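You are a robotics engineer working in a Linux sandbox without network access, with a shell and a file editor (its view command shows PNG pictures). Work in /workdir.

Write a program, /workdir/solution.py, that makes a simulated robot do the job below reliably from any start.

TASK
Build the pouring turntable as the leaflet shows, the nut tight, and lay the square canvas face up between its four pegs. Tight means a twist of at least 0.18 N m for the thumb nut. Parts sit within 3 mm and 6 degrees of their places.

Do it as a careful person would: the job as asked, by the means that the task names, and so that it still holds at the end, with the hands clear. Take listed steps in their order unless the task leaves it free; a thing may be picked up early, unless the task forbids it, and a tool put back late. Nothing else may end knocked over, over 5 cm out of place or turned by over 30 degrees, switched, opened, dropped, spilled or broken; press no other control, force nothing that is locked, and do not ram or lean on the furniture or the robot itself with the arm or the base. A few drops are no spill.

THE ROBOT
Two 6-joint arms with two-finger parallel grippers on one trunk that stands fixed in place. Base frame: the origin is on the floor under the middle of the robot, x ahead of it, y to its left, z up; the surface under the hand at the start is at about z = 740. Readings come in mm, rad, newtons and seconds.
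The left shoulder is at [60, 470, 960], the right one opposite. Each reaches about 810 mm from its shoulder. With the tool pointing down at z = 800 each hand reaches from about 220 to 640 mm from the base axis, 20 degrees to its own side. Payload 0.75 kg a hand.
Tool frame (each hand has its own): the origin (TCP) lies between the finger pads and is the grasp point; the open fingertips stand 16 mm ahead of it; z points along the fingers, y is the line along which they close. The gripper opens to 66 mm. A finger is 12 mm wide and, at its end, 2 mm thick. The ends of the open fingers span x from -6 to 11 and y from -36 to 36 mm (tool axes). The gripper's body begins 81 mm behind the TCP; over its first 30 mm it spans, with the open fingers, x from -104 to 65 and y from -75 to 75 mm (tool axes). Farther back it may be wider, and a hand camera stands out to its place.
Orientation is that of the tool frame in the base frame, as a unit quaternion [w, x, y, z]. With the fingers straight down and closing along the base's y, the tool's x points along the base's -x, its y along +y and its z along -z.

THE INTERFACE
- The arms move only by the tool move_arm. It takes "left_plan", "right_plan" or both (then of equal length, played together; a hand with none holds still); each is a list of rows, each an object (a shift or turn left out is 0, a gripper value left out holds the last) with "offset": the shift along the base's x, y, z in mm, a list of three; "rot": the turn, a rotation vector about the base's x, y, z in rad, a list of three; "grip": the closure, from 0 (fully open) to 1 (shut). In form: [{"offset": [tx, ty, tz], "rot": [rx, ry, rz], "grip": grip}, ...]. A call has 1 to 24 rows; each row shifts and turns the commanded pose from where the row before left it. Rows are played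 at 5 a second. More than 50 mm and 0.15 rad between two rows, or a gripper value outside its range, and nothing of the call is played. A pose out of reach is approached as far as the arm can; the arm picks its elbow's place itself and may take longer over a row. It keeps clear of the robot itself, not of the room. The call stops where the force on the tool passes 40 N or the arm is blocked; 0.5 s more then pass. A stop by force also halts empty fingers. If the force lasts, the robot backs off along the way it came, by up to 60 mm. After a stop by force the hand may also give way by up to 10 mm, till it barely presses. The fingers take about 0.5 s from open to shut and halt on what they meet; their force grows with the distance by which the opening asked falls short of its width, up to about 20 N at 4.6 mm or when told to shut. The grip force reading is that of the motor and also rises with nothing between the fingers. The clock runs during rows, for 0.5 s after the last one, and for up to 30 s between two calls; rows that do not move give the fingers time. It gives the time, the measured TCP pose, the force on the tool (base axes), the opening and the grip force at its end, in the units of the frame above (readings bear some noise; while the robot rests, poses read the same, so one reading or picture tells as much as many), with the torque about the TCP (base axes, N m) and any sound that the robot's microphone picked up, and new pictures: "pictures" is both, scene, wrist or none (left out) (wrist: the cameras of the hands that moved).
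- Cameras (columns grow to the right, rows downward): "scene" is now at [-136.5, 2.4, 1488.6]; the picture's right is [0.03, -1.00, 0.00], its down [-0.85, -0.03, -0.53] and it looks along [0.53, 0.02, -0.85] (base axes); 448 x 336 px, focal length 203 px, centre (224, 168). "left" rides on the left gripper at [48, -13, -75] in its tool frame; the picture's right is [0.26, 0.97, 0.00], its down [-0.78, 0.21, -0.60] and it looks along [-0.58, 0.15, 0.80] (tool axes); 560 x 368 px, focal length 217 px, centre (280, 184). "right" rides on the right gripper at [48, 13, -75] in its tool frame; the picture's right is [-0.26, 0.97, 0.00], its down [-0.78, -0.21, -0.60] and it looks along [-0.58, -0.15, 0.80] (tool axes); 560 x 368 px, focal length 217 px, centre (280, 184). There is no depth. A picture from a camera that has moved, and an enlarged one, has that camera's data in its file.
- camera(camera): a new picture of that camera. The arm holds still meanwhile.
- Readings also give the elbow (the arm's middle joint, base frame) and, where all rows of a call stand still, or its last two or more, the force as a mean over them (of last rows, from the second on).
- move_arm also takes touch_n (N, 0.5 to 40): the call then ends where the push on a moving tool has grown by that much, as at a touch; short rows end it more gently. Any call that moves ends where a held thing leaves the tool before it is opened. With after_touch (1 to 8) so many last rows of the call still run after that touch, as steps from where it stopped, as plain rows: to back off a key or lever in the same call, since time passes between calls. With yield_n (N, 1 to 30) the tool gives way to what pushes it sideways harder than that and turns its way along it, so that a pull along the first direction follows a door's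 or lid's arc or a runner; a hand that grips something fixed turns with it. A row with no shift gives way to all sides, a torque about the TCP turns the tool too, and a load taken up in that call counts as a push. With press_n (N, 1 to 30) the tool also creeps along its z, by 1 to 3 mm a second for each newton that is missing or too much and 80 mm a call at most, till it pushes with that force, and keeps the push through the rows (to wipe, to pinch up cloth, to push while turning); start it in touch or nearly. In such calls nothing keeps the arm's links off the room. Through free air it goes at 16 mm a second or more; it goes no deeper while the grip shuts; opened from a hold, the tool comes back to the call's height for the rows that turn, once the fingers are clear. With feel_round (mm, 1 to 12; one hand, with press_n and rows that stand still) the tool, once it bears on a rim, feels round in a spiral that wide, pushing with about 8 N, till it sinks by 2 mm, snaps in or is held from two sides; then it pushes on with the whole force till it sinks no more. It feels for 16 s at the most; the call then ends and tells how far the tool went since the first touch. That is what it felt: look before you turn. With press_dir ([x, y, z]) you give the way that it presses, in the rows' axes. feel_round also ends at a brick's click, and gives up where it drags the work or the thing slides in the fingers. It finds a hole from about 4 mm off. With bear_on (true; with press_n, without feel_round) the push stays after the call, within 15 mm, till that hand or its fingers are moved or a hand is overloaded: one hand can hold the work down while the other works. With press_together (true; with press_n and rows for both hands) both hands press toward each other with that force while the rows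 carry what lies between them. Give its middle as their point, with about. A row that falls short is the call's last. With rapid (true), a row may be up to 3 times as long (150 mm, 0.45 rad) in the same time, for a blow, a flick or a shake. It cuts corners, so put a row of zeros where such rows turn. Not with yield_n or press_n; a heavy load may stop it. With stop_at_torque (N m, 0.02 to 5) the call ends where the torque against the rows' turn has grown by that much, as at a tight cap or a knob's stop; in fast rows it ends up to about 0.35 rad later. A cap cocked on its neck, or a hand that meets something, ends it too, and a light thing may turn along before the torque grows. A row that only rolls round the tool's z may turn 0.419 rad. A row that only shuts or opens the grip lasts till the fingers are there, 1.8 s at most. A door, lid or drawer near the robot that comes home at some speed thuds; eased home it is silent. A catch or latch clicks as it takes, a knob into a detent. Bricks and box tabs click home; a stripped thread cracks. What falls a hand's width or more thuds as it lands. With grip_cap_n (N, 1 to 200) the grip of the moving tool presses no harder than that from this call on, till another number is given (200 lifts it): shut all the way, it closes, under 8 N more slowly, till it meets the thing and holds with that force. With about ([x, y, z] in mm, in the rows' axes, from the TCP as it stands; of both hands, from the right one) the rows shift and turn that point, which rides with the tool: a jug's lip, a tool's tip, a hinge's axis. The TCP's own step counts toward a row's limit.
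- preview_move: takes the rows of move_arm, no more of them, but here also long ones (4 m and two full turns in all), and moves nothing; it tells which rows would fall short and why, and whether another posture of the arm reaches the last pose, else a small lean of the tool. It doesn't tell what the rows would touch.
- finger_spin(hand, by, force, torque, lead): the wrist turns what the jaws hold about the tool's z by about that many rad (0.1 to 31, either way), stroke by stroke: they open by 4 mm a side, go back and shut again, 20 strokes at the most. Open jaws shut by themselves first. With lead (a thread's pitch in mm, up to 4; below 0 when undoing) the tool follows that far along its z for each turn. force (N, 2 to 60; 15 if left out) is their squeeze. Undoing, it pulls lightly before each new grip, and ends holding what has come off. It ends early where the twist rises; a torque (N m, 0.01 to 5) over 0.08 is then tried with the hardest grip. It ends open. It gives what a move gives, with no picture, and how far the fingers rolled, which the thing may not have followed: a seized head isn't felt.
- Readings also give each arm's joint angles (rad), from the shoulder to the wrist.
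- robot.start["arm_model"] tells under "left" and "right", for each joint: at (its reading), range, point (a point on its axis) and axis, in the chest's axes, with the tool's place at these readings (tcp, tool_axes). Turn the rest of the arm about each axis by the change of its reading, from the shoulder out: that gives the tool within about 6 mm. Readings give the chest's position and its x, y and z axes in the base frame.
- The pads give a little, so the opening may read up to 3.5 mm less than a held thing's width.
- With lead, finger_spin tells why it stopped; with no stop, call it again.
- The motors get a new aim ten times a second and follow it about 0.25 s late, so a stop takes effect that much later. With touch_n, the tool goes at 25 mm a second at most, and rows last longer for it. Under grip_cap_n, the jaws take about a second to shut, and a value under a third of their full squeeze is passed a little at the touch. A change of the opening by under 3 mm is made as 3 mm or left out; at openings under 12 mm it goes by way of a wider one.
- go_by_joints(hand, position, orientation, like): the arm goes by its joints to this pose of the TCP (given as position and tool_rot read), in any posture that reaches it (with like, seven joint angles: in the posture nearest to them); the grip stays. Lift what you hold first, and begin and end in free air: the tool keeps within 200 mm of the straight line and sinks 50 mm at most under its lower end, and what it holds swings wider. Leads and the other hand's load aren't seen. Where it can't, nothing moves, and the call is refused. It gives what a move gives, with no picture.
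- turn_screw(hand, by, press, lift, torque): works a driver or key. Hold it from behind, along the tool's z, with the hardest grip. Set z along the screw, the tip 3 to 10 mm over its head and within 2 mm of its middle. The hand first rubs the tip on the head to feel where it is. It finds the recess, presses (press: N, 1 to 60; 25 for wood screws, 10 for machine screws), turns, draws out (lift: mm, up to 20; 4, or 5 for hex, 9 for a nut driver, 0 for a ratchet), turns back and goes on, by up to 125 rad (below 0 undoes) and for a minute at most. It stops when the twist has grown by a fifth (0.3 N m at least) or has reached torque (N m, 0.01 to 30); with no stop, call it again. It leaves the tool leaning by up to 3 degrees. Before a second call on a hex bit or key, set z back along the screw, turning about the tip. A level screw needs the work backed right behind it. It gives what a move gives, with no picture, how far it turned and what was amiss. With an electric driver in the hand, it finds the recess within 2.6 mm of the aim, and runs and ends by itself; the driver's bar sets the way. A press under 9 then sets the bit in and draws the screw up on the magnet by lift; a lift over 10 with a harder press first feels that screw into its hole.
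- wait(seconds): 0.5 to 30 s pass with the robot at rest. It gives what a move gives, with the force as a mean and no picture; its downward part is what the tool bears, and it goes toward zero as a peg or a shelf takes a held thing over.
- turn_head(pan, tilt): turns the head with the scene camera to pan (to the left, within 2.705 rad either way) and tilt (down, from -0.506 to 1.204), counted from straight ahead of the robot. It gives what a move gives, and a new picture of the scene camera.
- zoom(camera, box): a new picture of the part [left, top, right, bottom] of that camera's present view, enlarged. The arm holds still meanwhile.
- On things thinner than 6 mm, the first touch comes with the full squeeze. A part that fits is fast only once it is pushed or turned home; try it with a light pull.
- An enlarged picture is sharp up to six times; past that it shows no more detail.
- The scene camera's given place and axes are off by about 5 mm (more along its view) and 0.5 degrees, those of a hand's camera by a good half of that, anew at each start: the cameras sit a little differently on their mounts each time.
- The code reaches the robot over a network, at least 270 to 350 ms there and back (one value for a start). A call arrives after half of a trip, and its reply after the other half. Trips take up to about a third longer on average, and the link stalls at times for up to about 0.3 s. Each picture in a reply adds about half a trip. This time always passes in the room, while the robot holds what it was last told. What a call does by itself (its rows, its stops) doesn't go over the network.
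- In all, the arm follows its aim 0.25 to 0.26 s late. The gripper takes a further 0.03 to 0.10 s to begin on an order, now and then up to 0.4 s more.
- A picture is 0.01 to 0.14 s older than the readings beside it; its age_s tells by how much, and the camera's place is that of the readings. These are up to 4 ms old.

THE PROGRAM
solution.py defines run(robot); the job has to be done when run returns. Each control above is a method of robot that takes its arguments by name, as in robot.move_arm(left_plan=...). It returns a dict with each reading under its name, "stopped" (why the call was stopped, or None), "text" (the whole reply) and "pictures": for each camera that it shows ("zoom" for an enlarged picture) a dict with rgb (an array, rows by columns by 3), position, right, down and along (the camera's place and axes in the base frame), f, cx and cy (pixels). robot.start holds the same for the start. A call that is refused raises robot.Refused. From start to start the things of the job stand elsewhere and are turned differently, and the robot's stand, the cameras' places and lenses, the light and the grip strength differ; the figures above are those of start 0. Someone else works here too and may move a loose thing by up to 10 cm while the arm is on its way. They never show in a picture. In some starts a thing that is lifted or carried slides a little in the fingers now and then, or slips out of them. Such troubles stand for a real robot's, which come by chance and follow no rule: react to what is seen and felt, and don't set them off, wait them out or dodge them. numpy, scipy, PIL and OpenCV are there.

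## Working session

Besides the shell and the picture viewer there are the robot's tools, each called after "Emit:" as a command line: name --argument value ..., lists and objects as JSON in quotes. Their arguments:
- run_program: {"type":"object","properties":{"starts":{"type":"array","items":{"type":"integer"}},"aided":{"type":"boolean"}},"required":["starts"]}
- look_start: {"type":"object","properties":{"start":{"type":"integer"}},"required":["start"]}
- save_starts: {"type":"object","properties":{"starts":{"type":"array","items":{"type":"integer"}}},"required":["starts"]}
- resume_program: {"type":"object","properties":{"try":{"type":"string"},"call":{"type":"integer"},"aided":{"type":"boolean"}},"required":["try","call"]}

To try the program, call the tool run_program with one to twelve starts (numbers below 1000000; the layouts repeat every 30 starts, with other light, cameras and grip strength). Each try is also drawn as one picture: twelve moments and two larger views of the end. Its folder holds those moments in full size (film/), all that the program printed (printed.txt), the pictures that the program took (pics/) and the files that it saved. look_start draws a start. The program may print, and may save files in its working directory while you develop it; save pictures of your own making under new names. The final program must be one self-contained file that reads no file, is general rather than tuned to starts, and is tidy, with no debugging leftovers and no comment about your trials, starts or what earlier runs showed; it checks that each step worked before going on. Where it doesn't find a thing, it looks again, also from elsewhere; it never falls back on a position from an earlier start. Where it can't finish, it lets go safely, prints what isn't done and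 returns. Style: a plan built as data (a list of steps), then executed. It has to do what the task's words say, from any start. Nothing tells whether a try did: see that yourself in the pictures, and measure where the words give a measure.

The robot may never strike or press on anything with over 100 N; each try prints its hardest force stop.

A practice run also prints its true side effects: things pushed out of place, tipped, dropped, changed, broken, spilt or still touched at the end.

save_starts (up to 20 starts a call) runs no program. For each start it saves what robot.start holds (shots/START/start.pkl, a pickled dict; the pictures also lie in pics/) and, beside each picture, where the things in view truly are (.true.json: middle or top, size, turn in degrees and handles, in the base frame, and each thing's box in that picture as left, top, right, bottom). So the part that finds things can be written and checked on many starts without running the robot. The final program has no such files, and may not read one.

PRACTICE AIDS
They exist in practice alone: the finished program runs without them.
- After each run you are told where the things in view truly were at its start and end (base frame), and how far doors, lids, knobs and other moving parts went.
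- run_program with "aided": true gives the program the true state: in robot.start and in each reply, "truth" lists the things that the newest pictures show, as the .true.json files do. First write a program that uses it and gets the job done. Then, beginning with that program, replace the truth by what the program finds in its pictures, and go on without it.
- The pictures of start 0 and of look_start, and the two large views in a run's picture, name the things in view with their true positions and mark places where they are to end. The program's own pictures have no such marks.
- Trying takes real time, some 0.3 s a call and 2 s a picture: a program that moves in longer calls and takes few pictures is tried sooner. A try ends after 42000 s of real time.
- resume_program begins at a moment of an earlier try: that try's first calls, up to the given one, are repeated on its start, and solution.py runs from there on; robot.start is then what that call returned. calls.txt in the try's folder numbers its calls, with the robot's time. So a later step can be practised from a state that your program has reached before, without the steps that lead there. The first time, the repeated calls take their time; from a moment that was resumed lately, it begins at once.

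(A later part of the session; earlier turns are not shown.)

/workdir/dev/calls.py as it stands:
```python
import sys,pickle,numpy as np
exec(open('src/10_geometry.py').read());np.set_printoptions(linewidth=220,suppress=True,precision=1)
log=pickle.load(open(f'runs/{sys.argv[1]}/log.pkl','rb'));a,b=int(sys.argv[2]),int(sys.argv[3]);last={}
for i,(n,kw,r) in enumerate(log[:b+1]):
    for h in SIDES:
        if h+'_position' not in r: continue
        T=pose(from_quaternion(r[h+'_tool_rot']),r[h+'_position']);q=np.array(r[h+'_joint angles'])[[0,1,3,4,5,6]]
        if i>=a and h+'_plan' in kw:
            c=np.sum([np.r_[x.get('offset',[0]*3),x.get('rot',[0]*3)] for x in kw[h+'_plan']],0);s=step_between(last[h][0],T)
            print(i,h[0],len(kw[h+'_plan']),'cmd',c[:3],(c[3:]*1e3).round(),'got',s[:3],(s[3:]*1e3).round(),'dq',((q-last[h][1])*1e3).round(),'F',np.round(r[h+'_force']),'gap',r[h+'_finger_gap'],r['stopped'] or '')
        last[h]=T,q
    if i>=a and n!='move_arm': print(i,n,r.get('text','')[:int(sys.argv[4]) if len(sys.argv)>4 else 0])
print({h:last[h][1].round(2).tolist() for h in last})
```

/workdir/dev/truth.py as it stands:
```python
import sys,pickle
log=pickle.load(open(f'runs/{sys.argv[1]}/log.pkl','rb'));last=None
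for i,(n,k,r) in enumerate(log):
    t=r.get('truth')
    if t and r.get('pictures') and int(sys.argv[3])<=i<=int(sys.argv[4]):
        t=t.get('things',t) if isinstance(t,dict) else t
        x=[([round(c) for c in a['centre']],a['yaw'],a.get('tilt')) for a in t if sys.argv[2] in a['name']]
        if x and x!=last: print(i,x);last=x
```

```bash
cd /workdir && sed -n '142,153p;274,366p' runs/057_start73/log.txt | cut -c1-200; cat src/80_plans.py
```

```text
== put the washer on the stud washer
move washer left 1.54 lean 0.3
#260 pic63 left: *washer! 0.04/0.5
#261 pic64 left: *washer! 0.00/0.0
  discover washer None  
!! TROUBLE the washer is not where it should be
== recover
#269 pic68 scene: foot 0.66/0.9(1.0,0.2,0.3)
#269 pic68 scene: foot 0.63/1.0(1.0,0.4,0.3)
#269 pic68 scene: 
  merit 0.76 tilt 0
  discover washer [470. -90. 756.] (0.8,-0.3,-0.0) (16, 0):0.76
== put a peg into the second hole of the pink arm peg
#656 pic130 right: 
  merit 0.61 tilt 90
  discover peg [ 376. -380.  755.] (-0.5,0.6,0.6) (0, 0):0.35 (0, 1):0.33 (0, 2):0.61 (0, 3):0.36
move peg right 0.51 lean 1.59
#660 pic132 right: *peg 0.69/0.6(-0.6,0.8,0.6)
#664 pic133 right: *peg 0.63/0.7(-0.6,0.8,0.5)
   left [-0.28 -0.06  0.47]
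!! TROUBLE the peg cannot be passed to the other hand
== recover
#679 pic137 scene: foot 0.65/0.9(1.8,0.1,-0.3)
#679 pic137 scene: foot 0.63/0.9(1.8,0.1,-0.3)
#679 pic137 scene: 
== put a peg into the second hole of the pink arm peg
!! TROUBLE the peg cannot be passed to the other hand
== recover
   lower 3 | 18.2 e1.9 F3 | 16.0 e0.6 F2 | 14.2 e1.5 F2 | 11.3 e0.1 F2 | 9.1 e0.3 F2 | 6.8 e0.1 F3 | 4.7 e0.4 F3 | 1.7 e0.4 F4 | 0.6 e0.5 F2
#700 pic141 scene: foot 0.66/0.9(1.8,0.1,-0.3)
#700 pic141 scene: foot 0.64/0.9(1.9,0.2,-0.3)
#700 pic141 scene: 
  merit 0.54 tilt 90
  discover peg [ 303. -423.  754.] (0.7,-1.2,-0.1) (0, 0):0.24 (0, 1):0.44 (0, 2):0.54 (0, 3):0.47
== put a peg into the second hole of the pink arm peg
#703 pic142 right: 
  merit 0.63 tilt 90
  discover peg [ 302. -421.  755.] (-0.2,1.0,0.7) (0, 0):0.34 (0, 1):0.28 (0, 2):0.63 (0, 3):0.30
move peg right 1.13 lean 1.59
#707 pic144 right: *peg 0.71/0.9(-0.4,0.8,0.7)
#710 pic145 right: *peg 0.63/2.1(-0.6,0.8,0.6)
   left [0.16 0.32 0.6 ]
!! TROUBLE the peg cannot be passed to the other hand
== recover
   lower 4 | 20.5 e1.5 F3 | 17.3 e0.6 F3 | 14.4 e0.3 F4 | 12.3 e0.0 F3 | 10.2 e0.4 F3 | 7.0 e1.3 F3 | 3.5 e3.1 F3 | 1.3 e0.9 F2 | 0.0 e2.6 F3
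#737 pic149 scene: foot 0.66/0.9(1.7,0.2,-0.3)
#737 pic149 scene: foot 0.63/0.8(1.8,0.3,-0.3)
#737 pic149 scene: 
  merit 0.52 tilt 90
  discover peg [ 307. -422.  754.] (1.7,-1.6,-0.1) (0, 0):0.40 (0, 1):0.41 (0, 2):0.52 (0, 3):0.39
== put a peg into the second hole of the pink arm peg
#740 pic150 right: 
  merit 0.62 tilt 90
  discover peg [ 305. -419.  755.] (0.4,0.9,1.0) (0, 0):0.37 (0, 1):0.28 (0, 2):0.62 (0, 3):0.27
move peg right 3.11 lean 1.59
#744 pic152 right: *peg 0.71/0.9(0.2,0.7,0.9)
#747 pic153 right: *peg 0.63/0.7(0.2,0.6,0.8)
   left [-0.47  0.06  0.13]
!! TROUBLE the peg cannot be passed to the other hand
== recover
   lower 4 | 19.1 e1.9 F3 | 16.3 e1.5 F2 | 13.9 e0.7 F2 | 11.7 e1.7 F4 | 8.8 e1.3 F4 | 6.0 e1.4 F3 | 4.4 e0.6 F4 | 1.3 e1.1 F4 | 0.8 e1.6 F3
#776 pic157 scene: foot 0.65/0.9(1.8,0.2,-0.3)
#776 pic157 scene: foot 0.63/0.9(1.8,0.2,-0.3)
#776 pic157 scene: 
  merit 0.55 tilt 90
  discover peg [ 304. -422.  754.] (1.0,-1.5,-0.1) (0, 0):0.27 (0, 1):0.43 (0, 2):0.55 (0, 3):0.47
== put a peg into the second hole of the pink arm peg
#779 pic158 right: 
  merit 0.64 tilt 90
  discover peg [ 302. -419.  755.] (-0.6,0.9,0.8) (0, 0):0.34 (0, 1):0.27 (0, 2):0.64 (0, 3):0.28
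move peg right 5.13 lean 1.59
#783 pic160 right: *peg 0.71/1.2(-0.5,0.4,0.8)
#786 pic161 right: *peg 0.63/1.5(-0.6,0.4,0.7)
   left [ 0.03 -0.18  0.65]
!! TROUBLE the peg cannot be passed to the other hand
== recover
   lower 3 | 19.5 e2.0 F4 | 17.3 e0.6 F3 | 14.8 e0.6 F3 | 12.5 e0.9 F3 | 10.0 e0.9 F3 | 7.8 e1.0 F4 | 5.1 e1.0 F3 | 2.3 e0.8 F2 | -0.3 e1.6 F3
#815 pic165 scene: foot 0.65/0.9(1.7,0.2,-0.3)
#815 pic165 scene: foot 0.63/0.8(1.7,0.3,-0.3)
#815 pic165 scene: 
  merit 0.58 tilt 90
  discover peg [ 304. -422.  754.] (0.2,-0.7,-0.1) (0, 0):0.35 (0, 1):0.45 (0, 2):0.58 (0, 3):0.45
== put a peg into the second hole of the pink arm peg
#818 pic166 right: 
  merit 0.63 tilt 90
  discover peg [ 303. -421.  755.] (-0.9,1.0,1.0) (0, 0):0.30! (0, 1):0.23 (0, 2):0.63 (0, 3):0.24
move peg right 2.02 lean 1.59
#823 pic168 right: *peg 0.65/1.1(-1.3,0.8,1.0)
#826 pic169 right: *peg 0.60/1.1(-1.4,0.8,0.8)
   left [ 0.48 -0.23 -0.06]
#832 pic170 right: *peg 0.70/0.7(-1.1,1.1,0.3)
pass [420.   0. 910.] [0.62 0.73 1.68 2.06 1.21 0.6 ] 3.32
#837 pic171 left: *peg 0.61/2.3(0.6,0.1,0.0)
#841 pic172 left: *peg 0.64/1.6(1.0,0.1,-0.1)
   left [-0.07 -0.54  0.14]
#853 pic173 left: *foot! 0.00/0.0(1.1,-0.3,-0.2), *pink arm 0.74/2.5(-0.0,-0.3,0.2), *peg 0.62/1.3(-0.1,-1.3,1.3)
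#855 pic174 left: *foot! 0.00/0.0(1.2,-0.1,-0.3), *pink arm 0.73/3.2(0.3,-0.0,0.0), *peg 0.62/0.4(-0.3,-0.4,0.7)
   lower 3 | 12.6 e0.2 F3 | 10.4 e0.5 F4 | 9.4 e1.0 F5 | 6.0 e0.7 F3 | 2.9 e0.4 F7 | 0.9 e0.4 F8
#865 pic175 left: *foot! 0.00/0.0(1.3,-0.1,-0.3), *pink arm 0.77/1.7(1.3,-1.2,-1.0), *peg 0.64/0.5(0.4,-0.2,-0.2)
   entered [-2.02  0.19  6.75] tilt 0.06 rotor 0.063
   push [ 0.59  1.19 -2.12] [ 5.8 -9.7 24.3]
#872 pic176 left: *foot! 0.00/0.0(1.2,-0.0,-0.3), *pink arm 0.73/1.3(0.4,0.3,-0.0)
#873 pic177 left: *peg 0.53/1.0(0.6,-0.3,-0.0)
   gauge peg [0.52 0.53 0.53 0.   0.  ] [-0.46  0.11 -0.12] (0.6,-0.5,-0.2)
== lay the canvas between the pegs canvas
# ---------------------------------------------------------------- choosing grasps and places

@dataclass
class Grip:
    """How a kind of thing is held from above."""
    width: float
    tips: float             # how far the fingertips stay above its underside
    along: tuple = (0,)     # how far the pads may be from its middle

    @property
    def opening(self):
        return self.width + 15


GRIPS = {"bearing": Grip(35, 2), "hub": Grip(48, 9), "blue arm": Grip(30, 1.5, (0, -27, 27)),
         "pink arm": Grip(30, 1.5, (-30, 30)), "washer": Grip(24, 0.5), "nut": Grip(27, 1),
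         "peg": Grip(28, 14), "canvas": Grip(17, 0)}
UPRIGHT, LEANS = (0,), (0, 0.15, -0.15, 0.3, -0.3, 0.45, -0.45, 0.6, -0.6)
ALL_ROUND = [turn_z(a) for a in np.arange(24) * math.pi / 12]
QUARTER_TURNS, HALF_TURNS = ALL_ROUND[::6], ALL_ROUND[::12]
BRACE_GAP, CANVAS_LIFT = 54.0, 55.0
BARELY = 10.0       # the strain of a pose that will only just do, and is not planned for


@dataclass
class Seat:
    """Where a thing goes, with heights over that place."""
    base: Thing | None
    place: np.ndarray
    depth: float = 0.0      # where it begins to go in
    home: float = 2.0       # from where it would slide home by itself
    drop: float = 0.5       # where it is let go
    turns: list = field(default_factory=lambda: ALL_ROUND)
    push: float = 0.0       # the force that a tight fit takes
    give: np.ndarray = field(default_factory=pose)      # how the seat gives way under that push

    @property
    def pose(self):
        return self.place if self.base is None else self.base.pose @ self.place

    def miss(self, thing):
        return apply(inverse(self.pose), thing.pose[:3, 3])

    def twist(self, thing):
        """How far a thing is turned from the nearest of the turns in which it belongs here."""
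        return abs(wrap(heading(inverse(self.pose) @ thing.pose), 2 * math.pi / len(self.turns)))


@dataclass
class Move:
    """A way to take a thing to its seat."""
    cost: float
    hand: Hand
    thing: Thing
    hold: np.ndarray        # the tool in the thing's frame


def holds(thing, leans, deeper=0.0):
    """The tool's poses on a thing, but for turns about its axis, each with what its lean costs."""
    grip = GRIPS[thing.name]
    for along, lean in itertools.product(grip.along, leans):
        height = grip.tips - deeper + 4 * math.cos(lean) + 5 * abs(math.sin(lean))
        yield 2 * abs(lean) + 0.15 * (abs(along) - abs(grip.along[0])), tool_pose((along, 0, height), 0, lean)


def lean_of(hold):
    return math.pi - tilt(hold)


def turns_on(thing, source):
    """The turns about a thing's axis with which the fingers can shut on it at the pose source."""
    if thing.shape.period:
        return HALF_TURNS
    if math.sin(tilt(source)) > 0.4:
        return [turn_z(math.atan2(source[2, 1], source[2, 0])) @ turn for turn in HALF_TURNS]
    return ALL_ROUND


def strain(hand, room, cloud, T, heights=(1.5, 40), since=None):
    """How hard it is for a hand to work between two heights over this pose; infinite if it cannot.

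    since is the posture that it comes from with a load, if that matters.
    """
    low, high = (hand.joints_for(shift(z=z) @ T) for z in heights)
    if low is None or high is None:
        return math.inf
    margin = min(hand.kinematics.margin(low), hand.kinematics.margin(high))
    spare = room.clearance(hand, low, cloud)
    if spare < -2:
        return math.inf
    swing = 0 if since is None else abs(low[3] - since[3])
    return (4 * max(0, 0.45 - margin) + 0.3 * max(0, 4 - spare) + 0.05 * abs(low[5]) + 1.5 * max(0, swing - 2)
            + 2 * min(hand.mishaps_near(T), 2) + BARELY * (spare < 0.5 or margin < 0.08))


def easiest(hand, room, cloud, base, turns, hold, *how):
    """The turn of a hold about a base that strains a hand least, after that strain."""
    return min(((strain(hand, room, cloud, base @ turn @ hold, *how), turn) for turn in turns), key=lambda o: o[0])


def plan_put(hand, thing, hold, seat, since=None):
    """The turn in which a thing that is held thus goes into a seat most easily, after its strain."""
    return easiest(hand, Room(hand.world, [thing]), hand.cloud(GRIPS[thing.name].opening), seat.pose, seat.turns, hold,
                   (seat.drop + 3, seat.depth + 30), since)


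def turns_beside(thing, hold):
    """The turns with which the fingers can shut on a thing that the other hand has by this hold."""
    if thing.shape.period:
        return HALF_TURNS
    return [turn_z(math.atan2(hold[1, 1], hold[0, 1]) + aside) @ turn for turn in HALF_TURNS for aside in (0, 0.2, -0.2)]


def plan_move(bench, thing, source, seat, leans=LEANS, turns=None, limit=BARELY):
    """The easiest way to take a thing from the pose source to a seat; None if there is none."""
    room = Room(bench.world, [] if np.allclose(source, thing.pose) else [thing])
    best = Move(limit, None, None, None)
    for hand in bench.free_hands():
        cloud = hand.cloud(GRIPS[thing.name].opening)
        for cost, hold in holds(thing, leans, 3.5 * bench.is_on_rib(source)):
            if cost < best.cost:
                taking, turn = easiest(hand, room, cloud, source, turns or turns_on(thing, source), hold)
                taking += 30 * max(0, lean_of(source @ turn @ hold) - 0.62)
                if cost + taking < best.cost:
                    cost += taking + plan_put(hand, thing, hold, seat)[0]
                    if cost < best.cost:
                        best = Move(cost, hand, thing, turn @ hold)
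    return best if best.hand else None


def plan_meeting(bench, giver, thing, hold, seat, leans):
    """Where a hand holds a tipped part upright for the other one to take: the cost and the part's pose."""
    room, cloud = Room(bench.world, [thing]), giver.cloud(GRIPS[thing.name].opening)
    places = [shift(x, y, z) @ turn for x in (330, 420) for y in (-90, 0, 90) for z in (910, 960, 1010, 1060)
              for turn in ALL_ROUND[::2]]
    costs = [strain(giver, room, cloud, T @ hold, (-25, 25)) + (T[2, 3] - 910) / 100
             + max(0, (T @ hold)[1, 2] * giver.sign) * 5 for T in places]
    true_joints, makes_way = giver.arm.q, giver.gripper.makes_way
    try:
        giver.gripper.makes_way = False
        for n in np.argsort(costs)[:12]:
            if costs[n] < BARELY:
                giver.arm.q = giver.joints_for(places[n] @ hold)
                if move := plan_move(bench, thing, places[n], seat, leans, turns_beside(thing, hold)):
                    return costs[n] + move.cost, places[n]
    finally:
        giver.arm.q, giver.gripper.makes_way = true_joints, makes_way
    return math.inf, None


def righting_moves(bench, thing, source):
    """The ways to grip a part that lies tipped at the pose source so that its top stays free, the easiest first."""
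    room, moves = Room(bench.world, [] if np.allclose(source, thing.pose) else [thing]), []
    for hand, slant, side in itertools.product(bench.hands, (0, 0.3, -0.3, 0.6, -0.6), (1, -1)):
        lean = tilt(source) + slant
        hold = tool_pose((22 * side * bool(thing.shape.period), 0, thing.shape.middle - (lean > 2.4)), 0, side * lean)
        cost, turn = easiest(hand, room, hand.cloud(GRIPS[thing.name].opening), source, turns_on(thing, source), hold)
        if 1.4 < lean < 2.9 and cost < BARELY and lean_of(source @ turn @ hold) < 0.7:
            moves.append(Move(cost + abs(slant) + 2 * abs(lean - 1.8), hand, thing, turn @ hold))
    return sorted(moves, key=lambda move: move.cost)


def plan_righting(bench, thing, seat, leans):
    """The way to lift a part that lies tipped, so that it can be passed to the other hand; None if there is none."""
    return next((move for move in righting_moves(bench, thing, thing.pose)
                 if plan_meeting(bench, move.hand, thing, move.hold, seat, leans)[1] is not None), None)


def edge_hold(aside, yaw, roll, pitch=0.0, lift=0.0):
    """The tool on the canvas, with a finger on each face, pointing in from one side."""
    return shift(68, aside, 8.5 + lift) @ turn_z(yaw) @ turn_y(-math.pi / 2 - pitch) @ turn_z(roll)


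def plan_canvas_move(bench, seat):
    """The way to take the canvas to its seat, and the tool's pose on it before the fingers shut.

    The hand points downward at first, since its body would otherwise meet the table.
    """
    canvas, room = bench["canvas"], Room(bench.world)
    best, best_start = Move(math.inf, None, None, None), None
    for hand, aside, share, roll in itertools.product(bench.hands, (-58, -48, -38, 38, 48, 58), (1, 0.5, 0),
                                                      (-math.pi / 2, math.pi / 2)):
        yaw, cloud = share * math.atan2(aside, 68), hand.cloud(hand.OPEN)
        hold = edge_hold(aside, yaw, roll)
        if plan_put(hand, canvas, hold, seat)[0] >= best.cost:
            continue
        for turn in QUARTER_TURNS:
            lifted = hand.joints_for(shift(z=CANVAS_LIFT) @ canvas.pose @ turn @ hold)
            if lifted is None:
                continue
            putting = 0.6 * (1 - share) + abs(aside) / 100 + plan_put(hand, canvas, hold, seat, lifted)[0]
            for pitch in (0.05, 0.3, 0.4, 0.5) if putting < best.cost else ():
                start = turn @ edge_hold(aside, yaw, roll, pitch, min(45 * pitch, 20 - 20 * pitch))
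                poses = (canvas.pose @ start, backed_off(canvas.pose @ start))
                cost = putting + 2 * pitch + sum(strain(hand, room, cloud, T, (0, 40)) for T in poses)
                if cost < best.cost:
                    best, best_start = Move(cost, hand, canvas, turn @ hold), start
    if best_start is None:
        raise Trouble("the canvas cannot be brought to its place")
    return best, best_start


def plan_brace(bench, hand):
    """How a hand keeps the turntable from turning, clear of the other hand: the cost, the cross arm and the hold on it."""
    room, cloud, plans = Room(bench.world), hand.cloud(BRACE_GAP), [(math.inf, None, None)]
    over_foot = inverse(bench["foot"].pose)
    for name, turn, lean, yaw in itertools.product(("blue arm", "pink arm"), HALF_TURNS, (0.7, 0.8, 0.9, 1.0, 1.15),
                                                   (0, 0.25, -0.25)):
        hold = turn @ tool_pose((88, 0, 6), yaw, lean)
        T = bench[name].pose @ hold
        spare = min(solid.distance(apply(over_foot @ T, cloud[0])).min() for solid in SHAPES["spinning hand"].solids)
        if spare > 8:
            plans.append((strain(hand, room, cloud, T) + abs(yaw) + 0.05 * max(0, 30 - spare), bench[name], hold))
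    return min(plans, key=lambda plan: plan[0])


def plan_tightening(bench):
    """Shares out the work on the nut: the move of the hand that turns it, and the brace of the other."""
    nut, plans = bench["nut"], []
    (_, hold), = holds(nut, UPRIGHT)
    for hand in bench.hands:
        turning, turn = easiest(hand, Room(bench.world), hand.cloud(GRIPS["nut"].opening), nut.pose, ALL_ROUND, hold)
        bracing, *brace = plan_brace(bench, bench.other(hand))
        plans.append((Move(turning + bracing, hand, nut, turn @ hold), brace))
    move, brace = min(plans, key=lambda plan: plan[0].cost)
    if math.isinf(move.cost):
        raise Trouble("the turntable cannot be held still")
    return move, brace


def plan_view(bench, hands, things, distance):
    """The hand, and its pose, whose camera sees these things best from that far."""
    middle = np.mean([apply(thing.pose, (0, 0, thing.shape.height)) for thing in things], 0)
    room, plans = Room(bench.world), []
    for hand, turn, lean in itertools.product(hands, ALL_ROUND[::2], (0, 0.3, -0.3, 0.6, -0.6)):
        T = turn @ turn_y(math.pi + lean) @ hand.camera.local
        T = pose(T[:3, :3], middle - distance * T[:3, :3] @ (0, -0.4, 0.92)) @ inverse(hand.camera.local)
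        cost = strain(hand, room, hand.cloud(hand.OPEN), T, (-12, 12))
        if cost < BARELY:
            true_joints, hand.arm.q = hand.arm.q, hand.joints_for(T)
            seen = np.mean([bench.world.outline(hand.camera.wide, thing)[2] for thing in things])
            hand.arm.q = true_joints
            plans.append((cost + 0.5 * abs(lean) - 3 * seen, hand, T))
    if not plans:
        raise Trouble(f"the {things[0].name} cannot be looked at")
    return min(plans, key=lambda plan: plan[0])[1:]


def free_seats(bench, thing, near):
    """Places on the bare table for a thing, the roomiest and nearest first."""
    room, turn = Room(bench.world, [thing]), turn_z(math.pi / 2 * bool(thing.shape.period))
    places = [shift(x, y, TABLE) @ turn for x in range(260, 540, 30) for y in range(-420, 421, 30)]
    spares = [min(room.distances(footprint(thing, T)).min(), apart(T, bench["foot"].pose) - 110) for T in places]
    ranked = sorted((apart(T, near) - 5 * min(spare, 45), n) for n, (T, spare) in enumerate(zip(places, spares))
                    if spare > 15)
    return [Seat(None, places[n], drop=4 if thing.name == "washer" else 0.5, home=5 if thing.name == "washer" else 2,
                 turns=HALF_TURNS if thing.shape.period else ALL_ROUND) for _, n in ranked]


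def awkwardness(bench, place):
    """How hard it would be to build on a foot that stands at this place."""
    left, right = (hand.reach_to(place) for hand in bench.hands)
    return 6 * max(0, right - 560) + 3 * max(0, left - 620) + 20 * max(0, min(left, right) - 565)


def plan_shove(bench):
    """How to slide the foot by its hub to a better place: the hand, its hold and the way; None to leave it."""
    foot, hub = bench["foot"], bench["hub"]
    room = Room(bench.world, [thing for thing in bench.stock if thing.root is foot])
    start, options = foot.pose[:3, 3], []
    pegs = [peg.pose for peg in bench.all("peg") if peg.parent is None]
    crowding = lambda place: 3 * max(0, 150 - min([apart(place, peg) for peg in pegs] + [150]))
    as_it_is = awkwardness(bench, start) + crowding(start) + 10 * max(0, 283 - start[0])
    for x, y in itertools.product(range(290, 500, 10), range(-140, 121, 10)):
        way = np.array([x - start[0], y - start[1], 0])
        cost = 130 + 0.4 * np.linalg.norm(way) + awkwardness(bench, (x, y)) + crowding((x, y))
        if cost < as_it_is:
            spare = room.distances(np.linspace(start, start + way, 12) + (0, 0, 8), 130.0) - 70
            cost += 3 * max(0, 30 - spare[-1]) + 6 * max(0, min(15, spare[0]) - spare.min())
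            if spare.min() > min(6, spare[0] - 1) and cost < as_it_is:
                options.append((cost, way))
    for _, way in sorted(options, key=lambda option: option[0]):
        plans = []
        for hand, (cost, hold), side in itertools.product(bench.hands, holds(hub, LEANS), (-1, 1)):
            T = pose(t=hub.pose[:3, 3]) @ turn_z(math.atan2(way[1], way[0]) + side * math.pi / 2) @ hold
            cloud = hand.cloud(GRIPS["hub"].opening)
            cost += sum(strain(hand, room, cloud, pose(t=share * way) @ T) for share in (0, 0.5, 1))
            plans.append((cost, hand, inverse(hub.pose) @ T))
        cost, hand, hold = min(plans, key=lambda plan: plan[0])
        if cost < 6:
            return hand, hold, way
    return None


def plan_drag(bench, arm, seat):
    """How to draw a cross arm to a free place by a fingertip in its middle hole: hand, hold and way, or None."""
    room, corner = Room(bench.world, [arm]), np.array([-2.5, 0, 16])
    hole = apply(arm.pose, (0, 0, 7))
    hole[2] += 7 * (not shows_notch(arm.name, arm.pose))
    can_be_taken = lambda T: plan_move(bench, arm, T, seat) if tilt(T) < 1 else righting_moves(bench, arm, T)
    spare = lambda way: min(room.distances(footprint(arm, pose(t=share * way) @ arm.pose)).min() for share in (0.5, 1))
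    ends = (262, 272, 282, 295) if hole[0] < 262 else [x for x in hole[0] + (0, 30, -30, 60, -60, -90) if 262 <= x < 520]
    ways = [np.array([x - hole[0], y, 0]) for x in ends for y in (0, -25, 25, -50, 50, -75, 75, -100, -130)]
    best, plan = math.inf, None
    for way in (way for way in ways if way.any() and spare(way) > 2):
        pulling = np.linalg.norm(way) / 20 - 0.3 * min(spare(way), 22)
        short = way * (1 - 6 / np.linalg.norm(way))
        if pulling < best and not can_be_taken(pose(t=short) @ arm.pose):
            pulling += BARELY
        for hand, lean, yaw in itertools.product(bench.hands, (0.4, 0.5, 0.6, 0.3), (0, 0.3, -0.3, 0.6, -0.6, 1.2, -1.2)):
            cost = pulling + abs(yaw) + max(lean - 0.4, 10 * (0.4 - lean))
            if cost < best:
                T = pose(t=hole) @ turn_z(yaw) @ shift(1.2, 0, -2.5) @ turn_y(math.pi + lean) @ pose(t=-corner)
                cost += sum(strain(hand, room, hand.cloud(0), pose(t=share * way) @ T) for share in (0, 0.5, 1))
                if cost < best:
                    best, plan = cost, (hand, inverse(arm.pose) @ T, way)
    return plan
```

```bash
cd /workdir && ls runs/057_start73/state_* | tail -12; python3 dev/truth.py 057_start73 peg 0 660 | awk '{print}' | cut -c1-220 | grep -n "\-3[0-9][0-9]\|\-4[0-9][0-9]" | cut -c1-220 | awk 'NR%3==0' | tail -22; cat src/60_hand.py
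```

```text
runs/057_start73/state_50_1.pkl
runs/057_start73/state_533_9.pkl
runs/057_start73/state_573_10.pkl
runs/057_start73/state_617_11.pkl
runs/057_start73/state_652_12.pkl
runs/057_start73/state_679_12.pkl
runs/057_start73/state_700_12.pkl
runs/057_start73/state_737_12.pkl
runs/057_start73/state_776_12.pkl
runs/057_start73/state_815_12.pkl
runs/057_start73/state_873_13.pkl
runs/057_start73/state_92_2.pkl
3:35 [([355, -42, 763], -88.0, 0), ([356, -97, 763], -88.0, 0), ([358, -152, 763], -88.0, 0), ([320, -403, 759], -130.0, 0), ([357, -124, 748], -88.0, 0)]
6:300 [([356, -97, 763], -88.0, 0), ([358, -152, 763], -88.0, 0), ([320, -403, 759], -130.0, 0), ([357, -124, 748], -88.0, 0)]
9:536 [([355, -42, 763], -88.0, 0), ([356, -97, 763], -88.0, 0), ([358, -152, 763], -88.0, 0), ([395, -376, 754], -70.0, 92), ([357, -124, 748], -88.0, 0)]
12:563 [([355, -43, 763], -89.0, 0), ([356, -98, 763], -89.0, 0), ([372, 105, 832], -162.0, 0), ([395, -376, 754], -70.0, 92), ([356, -126, 748], -89.0, 0)]
15:591 [([354, -44, 763], -89.0, 0), ([216, 46, 853], -70.0, 1), ([371, 98, 830], -161.0, 1), ([395, -376, 754], -70.0, 92), ([355, -127, 748], -89.0, 0)]
18:628 [([264, 153, 874], -114.0, 1), ([217, 46, 830], -71.0, 1), ([372, 99, 830], -161.0, 1), ([395, -376, 754], -70.0, 92), ([355, -126, 748], -89.0, 0)]
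21:651 [([266, 148, 830], -112.0, 0), ([218, 42, 830], -69.0, 1), ([371, 101, 830], -159.0, 1), ([395, -376, 754], -70.0, 92), ([355, -126, 748], -89.0, 0)]
# ---------------------------------------------------------------- cameras and hands

PAD = np.array([1.8, 0.0, 12.0])    # the middle of the pads' gripping part, in the tool's frame
LIGHT_PRESS = {"press_n": 3, "press_dir": [0, 0, -1]}


class Camera(Frame):
    """A camera, a little off its given mount."""

    SLACK = [4, 4, 1, 0.01, 0.01, 0.02]     # how far a fit to one of its pictures may be off

    def __init__(self, world, robot, name, parent, local, spread):
        super().__init__(world, parent, local, spread)
        self.robot, self.name, self.gains = robot, name, np.ones(3)
        self.wide = View(robot.start["pictures"][name], self)

    def frame_points(self, points, border):
        """The part of the picture that holds these points."""
        pixels, size = self.wide.project(apply(inverse(self.pose), points)), self.wide.size
        low, high = np.clip(pixels.min(0) - border, 0, size), np.clip(pixels.max(0) + border, 0, size)
        extent = size * min(0.999, max(0.25, *((high - low) / size)))
        corner = np.clip((low + high - extent) / 2, 0, size - extent - 1e-3)
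        return np.r_[corner, corner + extent]

    def shoot(self, part=None):
        if part is None:
            reply = self.robot.camera(camera=self.name)
        else:
            reply = self.robot.zoom(camera=self.name, box=part.tolist())
        picture = next(iter(reply["pictures"].values()))
        self.note(camera_pose(picture))
        view = View(picture, self)
        if self.world.balance(view):
            self.gains = view.gains
        view.gains = self.gains
        return view

    def note(self, given):
        """Takes over the pose that the robot gives with a picture."""
        self.parent.local = given


class HandCamera(Camera):
    """It is placed by the arm's own readings, which are steadier than the pose given with a picture."""

    SLACK = [0] * 6

    def __init__(self, world, robot, arm, tool):
        self.arm, self.last = arm, arm.q
        mount = inverse(arm.kinematics.tool(arm.q)) @ camera_pose(robot.start["pictures"][arm.side])
        super().__init__(world, robot, arm.side, tool, mount, [3, 3, 3, 0.007, 0.007, 0.007])

    def note(self, given):
        self.world.fade(self.parent, Hand.PLAY, math.exp(-0.03 - np.linalg.norm(self.arm.q - self.last) / 3))
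        self.last = self.arm.q


class Hand:
    """An arm with its gripper and camera, handled by the poses that it truly takes."""

    PLAY = [1, 1, 1, 0.003, 0.003, 0.003]    # what the arm's calibration leaves unexplained
    OPEN = 66.0

    def __init__(self, world, robot, side):
        self.world, self.side, self.sign = world, side, 1 if side == "left" else -1
        self.arm = Arm(robot, side)
        self.kinematics = self.arm.kinematics
        self.flange = Flange(world, self.arm)
        self.tool = Frame(world, self.flange, np.eye(4), self.PLAY)
        self.camera = HandCamera(world, robot, self.arm, self.tool)
        self.gripper = Thing(world, "gripper", gripper_shape(self.arm.gap), self.tool)
        self.body, self.squeezing = body_points(side), False
        self.held = self.hold = None
        self.mishaps = []       # the poses in which something went wrong

    def true_pose(self, q):
        return pose(t=self.flange.local[:3]) @ self.kinematics.tool(q + self.flange.local[3:]) @ self.tool.local

    def joints_for(self, T):
        """The joint readings at which the tool truly has this pose; None if it cannot."""
        q = self.kinematics.solve(pose(t=-self.flange.local[:3]) @ T @ inverse(self.tool.local))
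        if q is None:
            return None
        q = q - self.flange.local[3:]
        return q if self.kinematics.margin(q) > 0.02 else None

    def joints_toward(self, T):
        """As joints_for, but drawn in toward the shoulder as far as is needed."""
        inward = -turn_z(self.bearing_of(T))[:3, 0]
        for pull in range(0, 200, 10):
            q = self.joints_for(pose(t=pull * inward) @ T)
            if q is not None:
                return q
        return None

    def bearing_of(self, T):
        """The direction from the shoulder to a pose, seen from above."""
        x, y = T[:2, 3] - self.kinematics.shoulder[:2]
        return math.atan2(y, x)

    def reach_to(self, T):
        return apart(T, self.kinematics.shoulder)

    def mishaps_near(self, T):
        steps = (step_between(T, other) for other in self.mishaps)
        return sum(np.linalg.norm(step[:3]) < 50 and np.linalg.norm(step[3:]) < 0.4 for step in steps)

    def cloud(self, gap, load=None):
        """Points on the hand and its load in the tool's frame, each with the room that it needs."""
        points = np.vstack([finger_points(gap), self.body])
        margins = np.minimum(1.2 + 0.07 * (16 - points[:, 2]), 10)
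        if load is not None:
            carried = apply(load.local, shape_points(load.shape))
            points, margins = np.vstack([points, carried]), np.r_[margins, np.full(len(carried), 2.0)]
        return points, margins

    def set_gap(self, gap):
        self.squeezing = gap == 0
        if abs(gap - self.arm.gap) > 1:
            self.arm.play([{"grip": float(np.clip(1 - gap / self.OPEN, 0, 1))}, {}])
            self.gripper.shape = gripper_shape(self.arm.gap)

    def follow(self, path, speed=35.0, gap=None, **options):
        """Goes through these joint angles, and makes sure that nothing stopped it."""
        if gap is not None:
            self.set_gap(gap)
        stopped = self.arm.drive(path, speed, **options)
        if stopped:
            raise Trouble(f"the {self.side} hand was stopped: {stopped}")

    def go(self, goal, speed=12.0, **options):
        """Goes straight to a pose."""
        step = step_between(self.tool.pose, goal)
        count = math.ceil(max(np.linalg.norm(step[:3]) / 20, np.linalg.norm(step[3:]) / 0.1, 1))
        path = [self.joints_toward(stepped(self.tool.pose, share * step)) for share in np.arange(1, count + 1) / count]
        if any(q is None for q in path):
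            raise Trouble(f"the {self.side} hand does not reach there")
        self.follow(path, speed, **options)

    def rise(self, height):
        self.go(shift(z=height) @ self.tool.pose)

    def withdraw(self):
        """Takes a hand that is down among the things out: up with a load, else back along its fingers."""
        T = self.tool.pose
        if T[2, 3] < TABLE + 150:
            goal = shift(z=45) @ T if self.held else backed_off(T) if T[2, 2] > -0.6 else T @ shift(z=-50)
            self.nudge(goal[:3, 3] - T[:3, 3])

    def nudge(self, move, turn=(0, 0, 0), speed=8.0):
        """Shifts and turns the tool a little."""
        q = self.arm.q + self.flange.local[3:]
        J = self.kinematics.jacobian(q, self.kinematics.tool(q)[:3, 3])
        weights = np.array([1, 1, 1, 200, 200, 200])
        change = np.linalg.solve((J.T * weights ** 2) @ J + 9 * np.eye(6), (J.T * weights ** 2) @ np.r_[move, turn])
        self.follow([self.arm.q + change], speed)

    def trim(self, move, sink=0.0):
        """Shifts the fingertips sideways by the wrist alone, which sticks least, while the arm sinks."""
        axis, move = self.tool.pose[:3, 2], np.clip(move[:2], -8, 8)
        move = np.r_[move, -(move @ axis[:2]) / axis[2]]
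        stopped = self.arm.play([{"offset": (move - (0, 0, sink)).tolist(),
                                  "rot": (np.cross(axis, move) / Kinematics.HAND).tolist()}])
        if stopped:
            raise Trouble(f"the {self.side} hand was stopped: {stopped}")

    def roll(self, angle, **options):
        """Rolls the last joint alone to this angle; gives the reason if it was stopped."""
        axis = self.arm.command(self.arm.q + self.arm.lead)[:3, 2]
        count = math.ceil(abs(angle - self.arm.q[5]) / 0.14) or 1
        return self.arm.play([{"rot": ((angle - self.arm.q[5]) / count * axis).tolist()}] * count, **options)

    def touch_down(self):
        """Brings the fingertips lightly onto what is just under them."""
        self.arm.play([{}] * 6, **LIGHT_PRESS)

    def feel_in(self):
        """Feels round for the hole under the held thing."""
        self.arm.play([{}], feel_round=3, **LIGHT_PRESS)
        self.arm.relax()

    def push(self, goal, force):
        """Goes to a pose, pushes there with this force and eases off; gives how far it stayed above the pose."""
        q = self.joints_for(goal)
        if q is None:
            raise Trouble(f"the {self.side} hand cannot push there")
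        self.follow([q] + [q + self.arm.lead_for(q, force, PAD)] * 5, speed=4)
        short = self.tool.pose[2, 3] - goal[2, 3]
        dlog('   push', step_between(goal, self.tool.pose)[:3], self.arm.force)
        self.arm.relax()
        return short

    def haul(self, goal):
        """Goes to a pose against a drag, leading by as much as that takes."""
        self.go(goal, speed=8)
        for _ in range(4):
            short = step_between(self.tool.pose, goal)[:3] * (1, 1, 0)
            if np.linalg.norm(short) < 8 or np.linalg.norm(self.arm.force) > 26:
                return
            way = short / np.linalg.norm(short)
            lead = self.arm.lead_for(self.arm.q, min(8, 0.3 * np.linalg.norm(short)) * way, PAD)
            dlog('   haul', short, self.arm.force)
            self.arm.play(self.arm.rows([self.arm.q + self.arm.lead, self.arm.q + self.arm.lead + lead], 6))

    def hover(self, goal, within=2.5):
        """Corrects the tool's pose with the whole arm, ending on a way down."""
        for _ in range(3):
            error = step_between(self.tool.pose, goal)
            if math.hypot(*error[:2]) < within and -3 < error[2] < 2 and np.linalg.norm(error[3:]) < 0.02:
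                return
            self.nudge(error[:3] * 0.9, error[3:])

    def settle(self, goal, within=0.8):
        """Brings the tool down to a goal that is near; gives the shift that is left."""
        for _ in range(8):
            error = step_between(self.tool.pose, goal)[:3]
            if math.hypot(*error[:2]) < within and error[2] > -0.9 or self.arm.force[2] > 11:
                break
            self.trim(0.85 * error, np.clip(-0.8 * error[2], 0, 4))
        return step_between(self.tool.pose, goal)[:3]
grep: warning: stray \ before -
```

```bash
cd /workdir && python3 dev/truth.py 057_start73 peg 290 540 | cut -c1-230 | head -30; cat dev/truth.py dev/ckpt.py dev/main.py
```

```text
290 [([356, -97, 763], -88.0, 0), ([358, -152, 763], -88.0, 0), ([320, -403, 759], -130.0, 0), ([357, -124, 748], -88.0, 0)]
296 [([355, -42, 763], -88.0, 0), ([356, -97, 763], -88.0, 0), ([358, -152, 763], -88.0, 0), ([320, -403, 759], -130.0, 0), ([357, -124, 748], -88.0, 0)]
300 [([356, -97, 763], -88.0, 0), ([358, -152, 763], -88.0, 0), ([320, -403, 759], -130.0, 0), ([357, -124, 748], -88.0, 0)]
308 [([355, -42, 763], -88.0, 0), ([356, -97, 763], -88.0, 0), ([358, -152, 763], -88.0, 0), ([320, -403, 759], -130.0, 0), ([357, -124, 748], -88.0, 0)]
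535 [([355, -42, 763], -88.0, 0), ([356, -97, 763], -88.0, 0), ([358, -152, 763], -88.0, 0), ([384, -381, 757], -15.0, 143), ([357, -124, 748], -88.0, 0)]
536 [([355, -42, 763], -88.0, 0), ([356, -97, 763], -88.0, 0), ([358, -152, 763], -88.0, 0), ([395, -376, 754], -70.0, 92), ([357, -124, 748], -88.0, 0)]
import sys,pickle
log=pickle.load(open(f'runs/{sys.argv[1]}/log.pkl','rb'));last=None
for i,(n,k,r) in enumerate(log):
    t=r.get('truth')
    if t and r.get('pictures') and int(sys.argv[3])<=i<=int(sys.argv[4]):
        t=t.get('things',t) if isinstance(t,dict) else t
        x=[([round(c) for c in a['centre']],a['yaw'],a.get('tilt')) for a in t if sys.argv[2] in a['name']]
        if x and x!=last: print(i,x);last=x

# ---- checkpoints
def _ckpt_classes(): return {v:k for k,v in globals().items() if isinstance(v,type) and v.__module__==Builder.__module__}
def ckpt_save(builder,file):
    classes=_ckpt_classes();shapes={id(v):k for k,v in SHAPES.items()}
    class P(_pickle.Pickler):
        def persistent_id(s,o):
            if o is builder.robot: return ('robot','')
            if isinstance(o,type) and o in classes: return ('cls',classes[o])
            if id(o) in shapes: return ('shape',shapes[id(o)])
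            if isinstance(o,np.ndarray) and o.size>300000: return ('none','')
            if isinstance(o,View) and o is getattr(builder.bench,'view',None): return ('none','')
    with open(file,'wb') as f: P(f).dump(builder)
def ckpt_load(robot,file):
    class U(_pickle.Unpickler):
        def persistent_load(s,p): return {'robot':lambda:robot,'cls':lambda:globals()[p[1]],'shape':lambda:SHAPES[p[1]],'none':lambda:None}[p[0]]()
    with open(file,'rb') as f: return U(f).load()
CKPT_DIR='.';CALL0=0
_carry_out=Step.carry_out
def carry_out(self,builder):
    ckpt_save(builder,f'{CKPT_DIR}/state_{CALL0+len(REC.log)-1}_{PLAN0.index(self)}.pkl');_carry_out(self,builder)
PLAN0=[type('I',(),{'s':s,'__eq__':lambda a,b:a.s is b})() for s in PLAN]
Step.carry_out=carry_out
_ckpt_load=ckpt_load
def ckpt_load(robot,file):
    B=_ckpt_load(robot,file);b=B.bench
    for k,v in dict(handled=set(t for t in b.stock if t.name in DOUBT),canvas_way=None,leads=[],decoys=[],doubted={t:True for t in b.stock if t.name in DOUBT}).items(): b.__dict__.setdefault(k,v)
    for h in b.hands: h.__dict__.setdefault('mishaps',[])
    return B
DOUBT=()
_run=run
RESUME=None;EXPERIMENT=None;UPTO=99
def run(robot):
    import traceback,glob
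    global CALL0
    robot=Rec(robot);t0=_time.process_time()
    try:
        first=0
        if RESUME:
            file,=glob.glob('/workdir/runs/%s/state_%d_%s.pkl'%(RESUME+('*',))[:3]);first=int(file[:-4].split('_')[-1]);CALL0=RESUME[1]
            loaded=ckpt_load(robot,file);Builder.__init__=lambda s,r:s.__dict__.update(loaded.__dict__)
        PLAN[:]=PLAN[first:UPTO]
        EXPERIMENT(Builder(robot)) if EXPERIMENT else _run(robot)
    except Exception as e:
        dlog(traceback.format_exc());print('CRASH',repr(e))
    finally: print('cpu %.0f'%(_time.process_time()-t0));robot.save()
```

```bash
cd /workdir && sed -n '226,246p' runs/057_start73/log.txt | cut -c1-220; python3 dev/calls.py 057_start73 528 538 | cut -c1-260
```

```text
#522 pic105 left: foot 0.58/0.8(0.7,-1.1,-0.5), *nut 0.61/1.1(-0.6,-1.5,0.4)
   gauge nut [0.61 0.61 0.61] [-0.34 -0.26  1.39] (-0.4,-1.1,1.1)
#531 pic106 right: *foot 0.70/0.1(1.0,-1.0,-0.5), *blue arm 0.84/1.2(0.4,-0.4,-1.0), *pink arm 0.82/0.9(0.5,-1.3,-0.9)
== put a peg into the first hole of the blue arm peg
#535 pic107 right: 
  merit 0.58 tilt 90
  discover peg [ 354. -392.  756.] (-22.8,-9.1,2.4) (0, 0):0.42 (0, 1):0.34 (0, 2):0.58 (0, 3):0.37
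move peg right 2.04 lean 0.6
#539 pic109 right: *peg 0.76/1.1(0.6,-0.1,-0.0)
#543 pic110 right: *peg 0.76/1.4(0.5,-0.2,-0.2)
   left [ 0.48 -0.05 -0.9 ]
#550 pic111 right: *foot 0.54/0.8(1.2,-0.7,-0.5), *blue arm 0.83/0.3(0.5,-0.2,-1.1), *peg 0.73/2.9(0.1,-0.4,-0.4)
#552 pic112 right: *foot 0.56/0.6(1.2,-0.6,-0.5), *blue arm 0.77/0.7(0.5,-0.1,-1.1), *peg 0.73/1.1(0.3,-0.3,-0.7)
   lower 3 | 11.7 e0.3 F2 | 10.9 e0.4 F3 | 9.6 e0.8 F4 | 7.3 e1.1 F5 | 4.9 e1.7 F6 | 3.0 e3.1 F7 | 1.9 e3.9 F9
#563 pic113 right: *foot 0.62/0.7(1.2,-0.6,-0.6), *blue arm 0.70/1.7(0.8,-0.2,-2.0), *peg 0.76/0.6(0.3,-0.2,-1.5)
   entered [0.09 0.4  5.88] tilt 0.05 rotor 0.055
   push [ 0.12 -1.78 -2.  ] [ 2.4  2.2 25.1]
#572 pic114 right: *foot 0.60/0.4(1.1,-0.5,-0.6), *blue arm 0.80/0.7(1.2,-0.3,-1.0)
#573 pic115 right: foot 0.62/0.4(1.1,-0.6,-0.6), *peg 0.75/0.3(1.2,0.1,-1.1)
   gauge peg [0.75 0.75 0.75 0.75 0.73] [-0.4  -0.13  0.64] (1.3,0.1,-1.0)
== put a peg into the second hole of the blue arm peg
528 r 2 cmd [0 0 0] [0. 0. 0.] got [-1.1 -0.4  0.6] [-2.  2.  5.] dq [0. 0. 2. 0. 6. 0.] F [ 6.  6. -4.] gap 66.0 
529 r 24 cmd [-63.7  32.9  71.1] [  351. -1686.  2029.] got [-61.3  32.8  78.3] [  655. -1553.  2050.] dq [  309.  -138.  -337.  -849.   173. -1679.] F [-4. -8. -1.] gap 66.0 
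530 r 19 cmd [-15.1  41.5  28.8] [-166. -976. 1965.] got [-13.3  41.7  27.1] [-109. -796. 2046.] dq [  264.    58.  -213.  -610.    55. -1677.] F [ -4. -12.  -2.] gap 66.0 
531 camera 
532 r 24 cmd [ 124.6 -423.2   36.9] [  383.   351. -2820.] got [ 124.3 -417.4   39.5] [  421.   228. -2815.] dq [-941. -658.  786.  167.   37. 1887.] F [8. 2. 1.] gap 66.0 
533 r 8 cmd [-52.7 -82.9 -17.7] [  64.   56. -788.] got [-52.5 -83.4 -14.1] [  49.   48. -790.] dq [-260. -180.  232.   44.   -7.  520.] F [6. 1. 1.] gap 66.0 
534 r 11 cmd [   7.5   41.1 -156.1] [-2. 26. -7.] got [   7.9   41.4 -151.3] [ -4.  14. -14.] dq [ 145.  335.  220.   -2. -539.  160.] F [ 1. -0.  2.] gap 66.0 
535 camera 
536 zoom 
537 r 2 cmd [0 0 0] [0. 0. 0.] got [-0.8  0.7 -1.4] [ 6.  0. -0.] dq [ -2.   2.   5.   7. -11.  -9.] F [3. 2. 2.] gap 42.9 
538 r 13 cmd [ 26.3 252.4 -17.2] [ 203.  593. -481.] got [ 26.7 248.1 -20.5] [ 142.  590. -511.] dq [ 344.  606. -803.  539.  557.  636.] F [-2. -2.  3.] gap 42.9 
{'left': [0.07, -0.26, 2.11, -0.01, 1.29, 0.05], 'right': [0.56, 0.69, 1.52, 0.55, 1.3, 0.82]}
```

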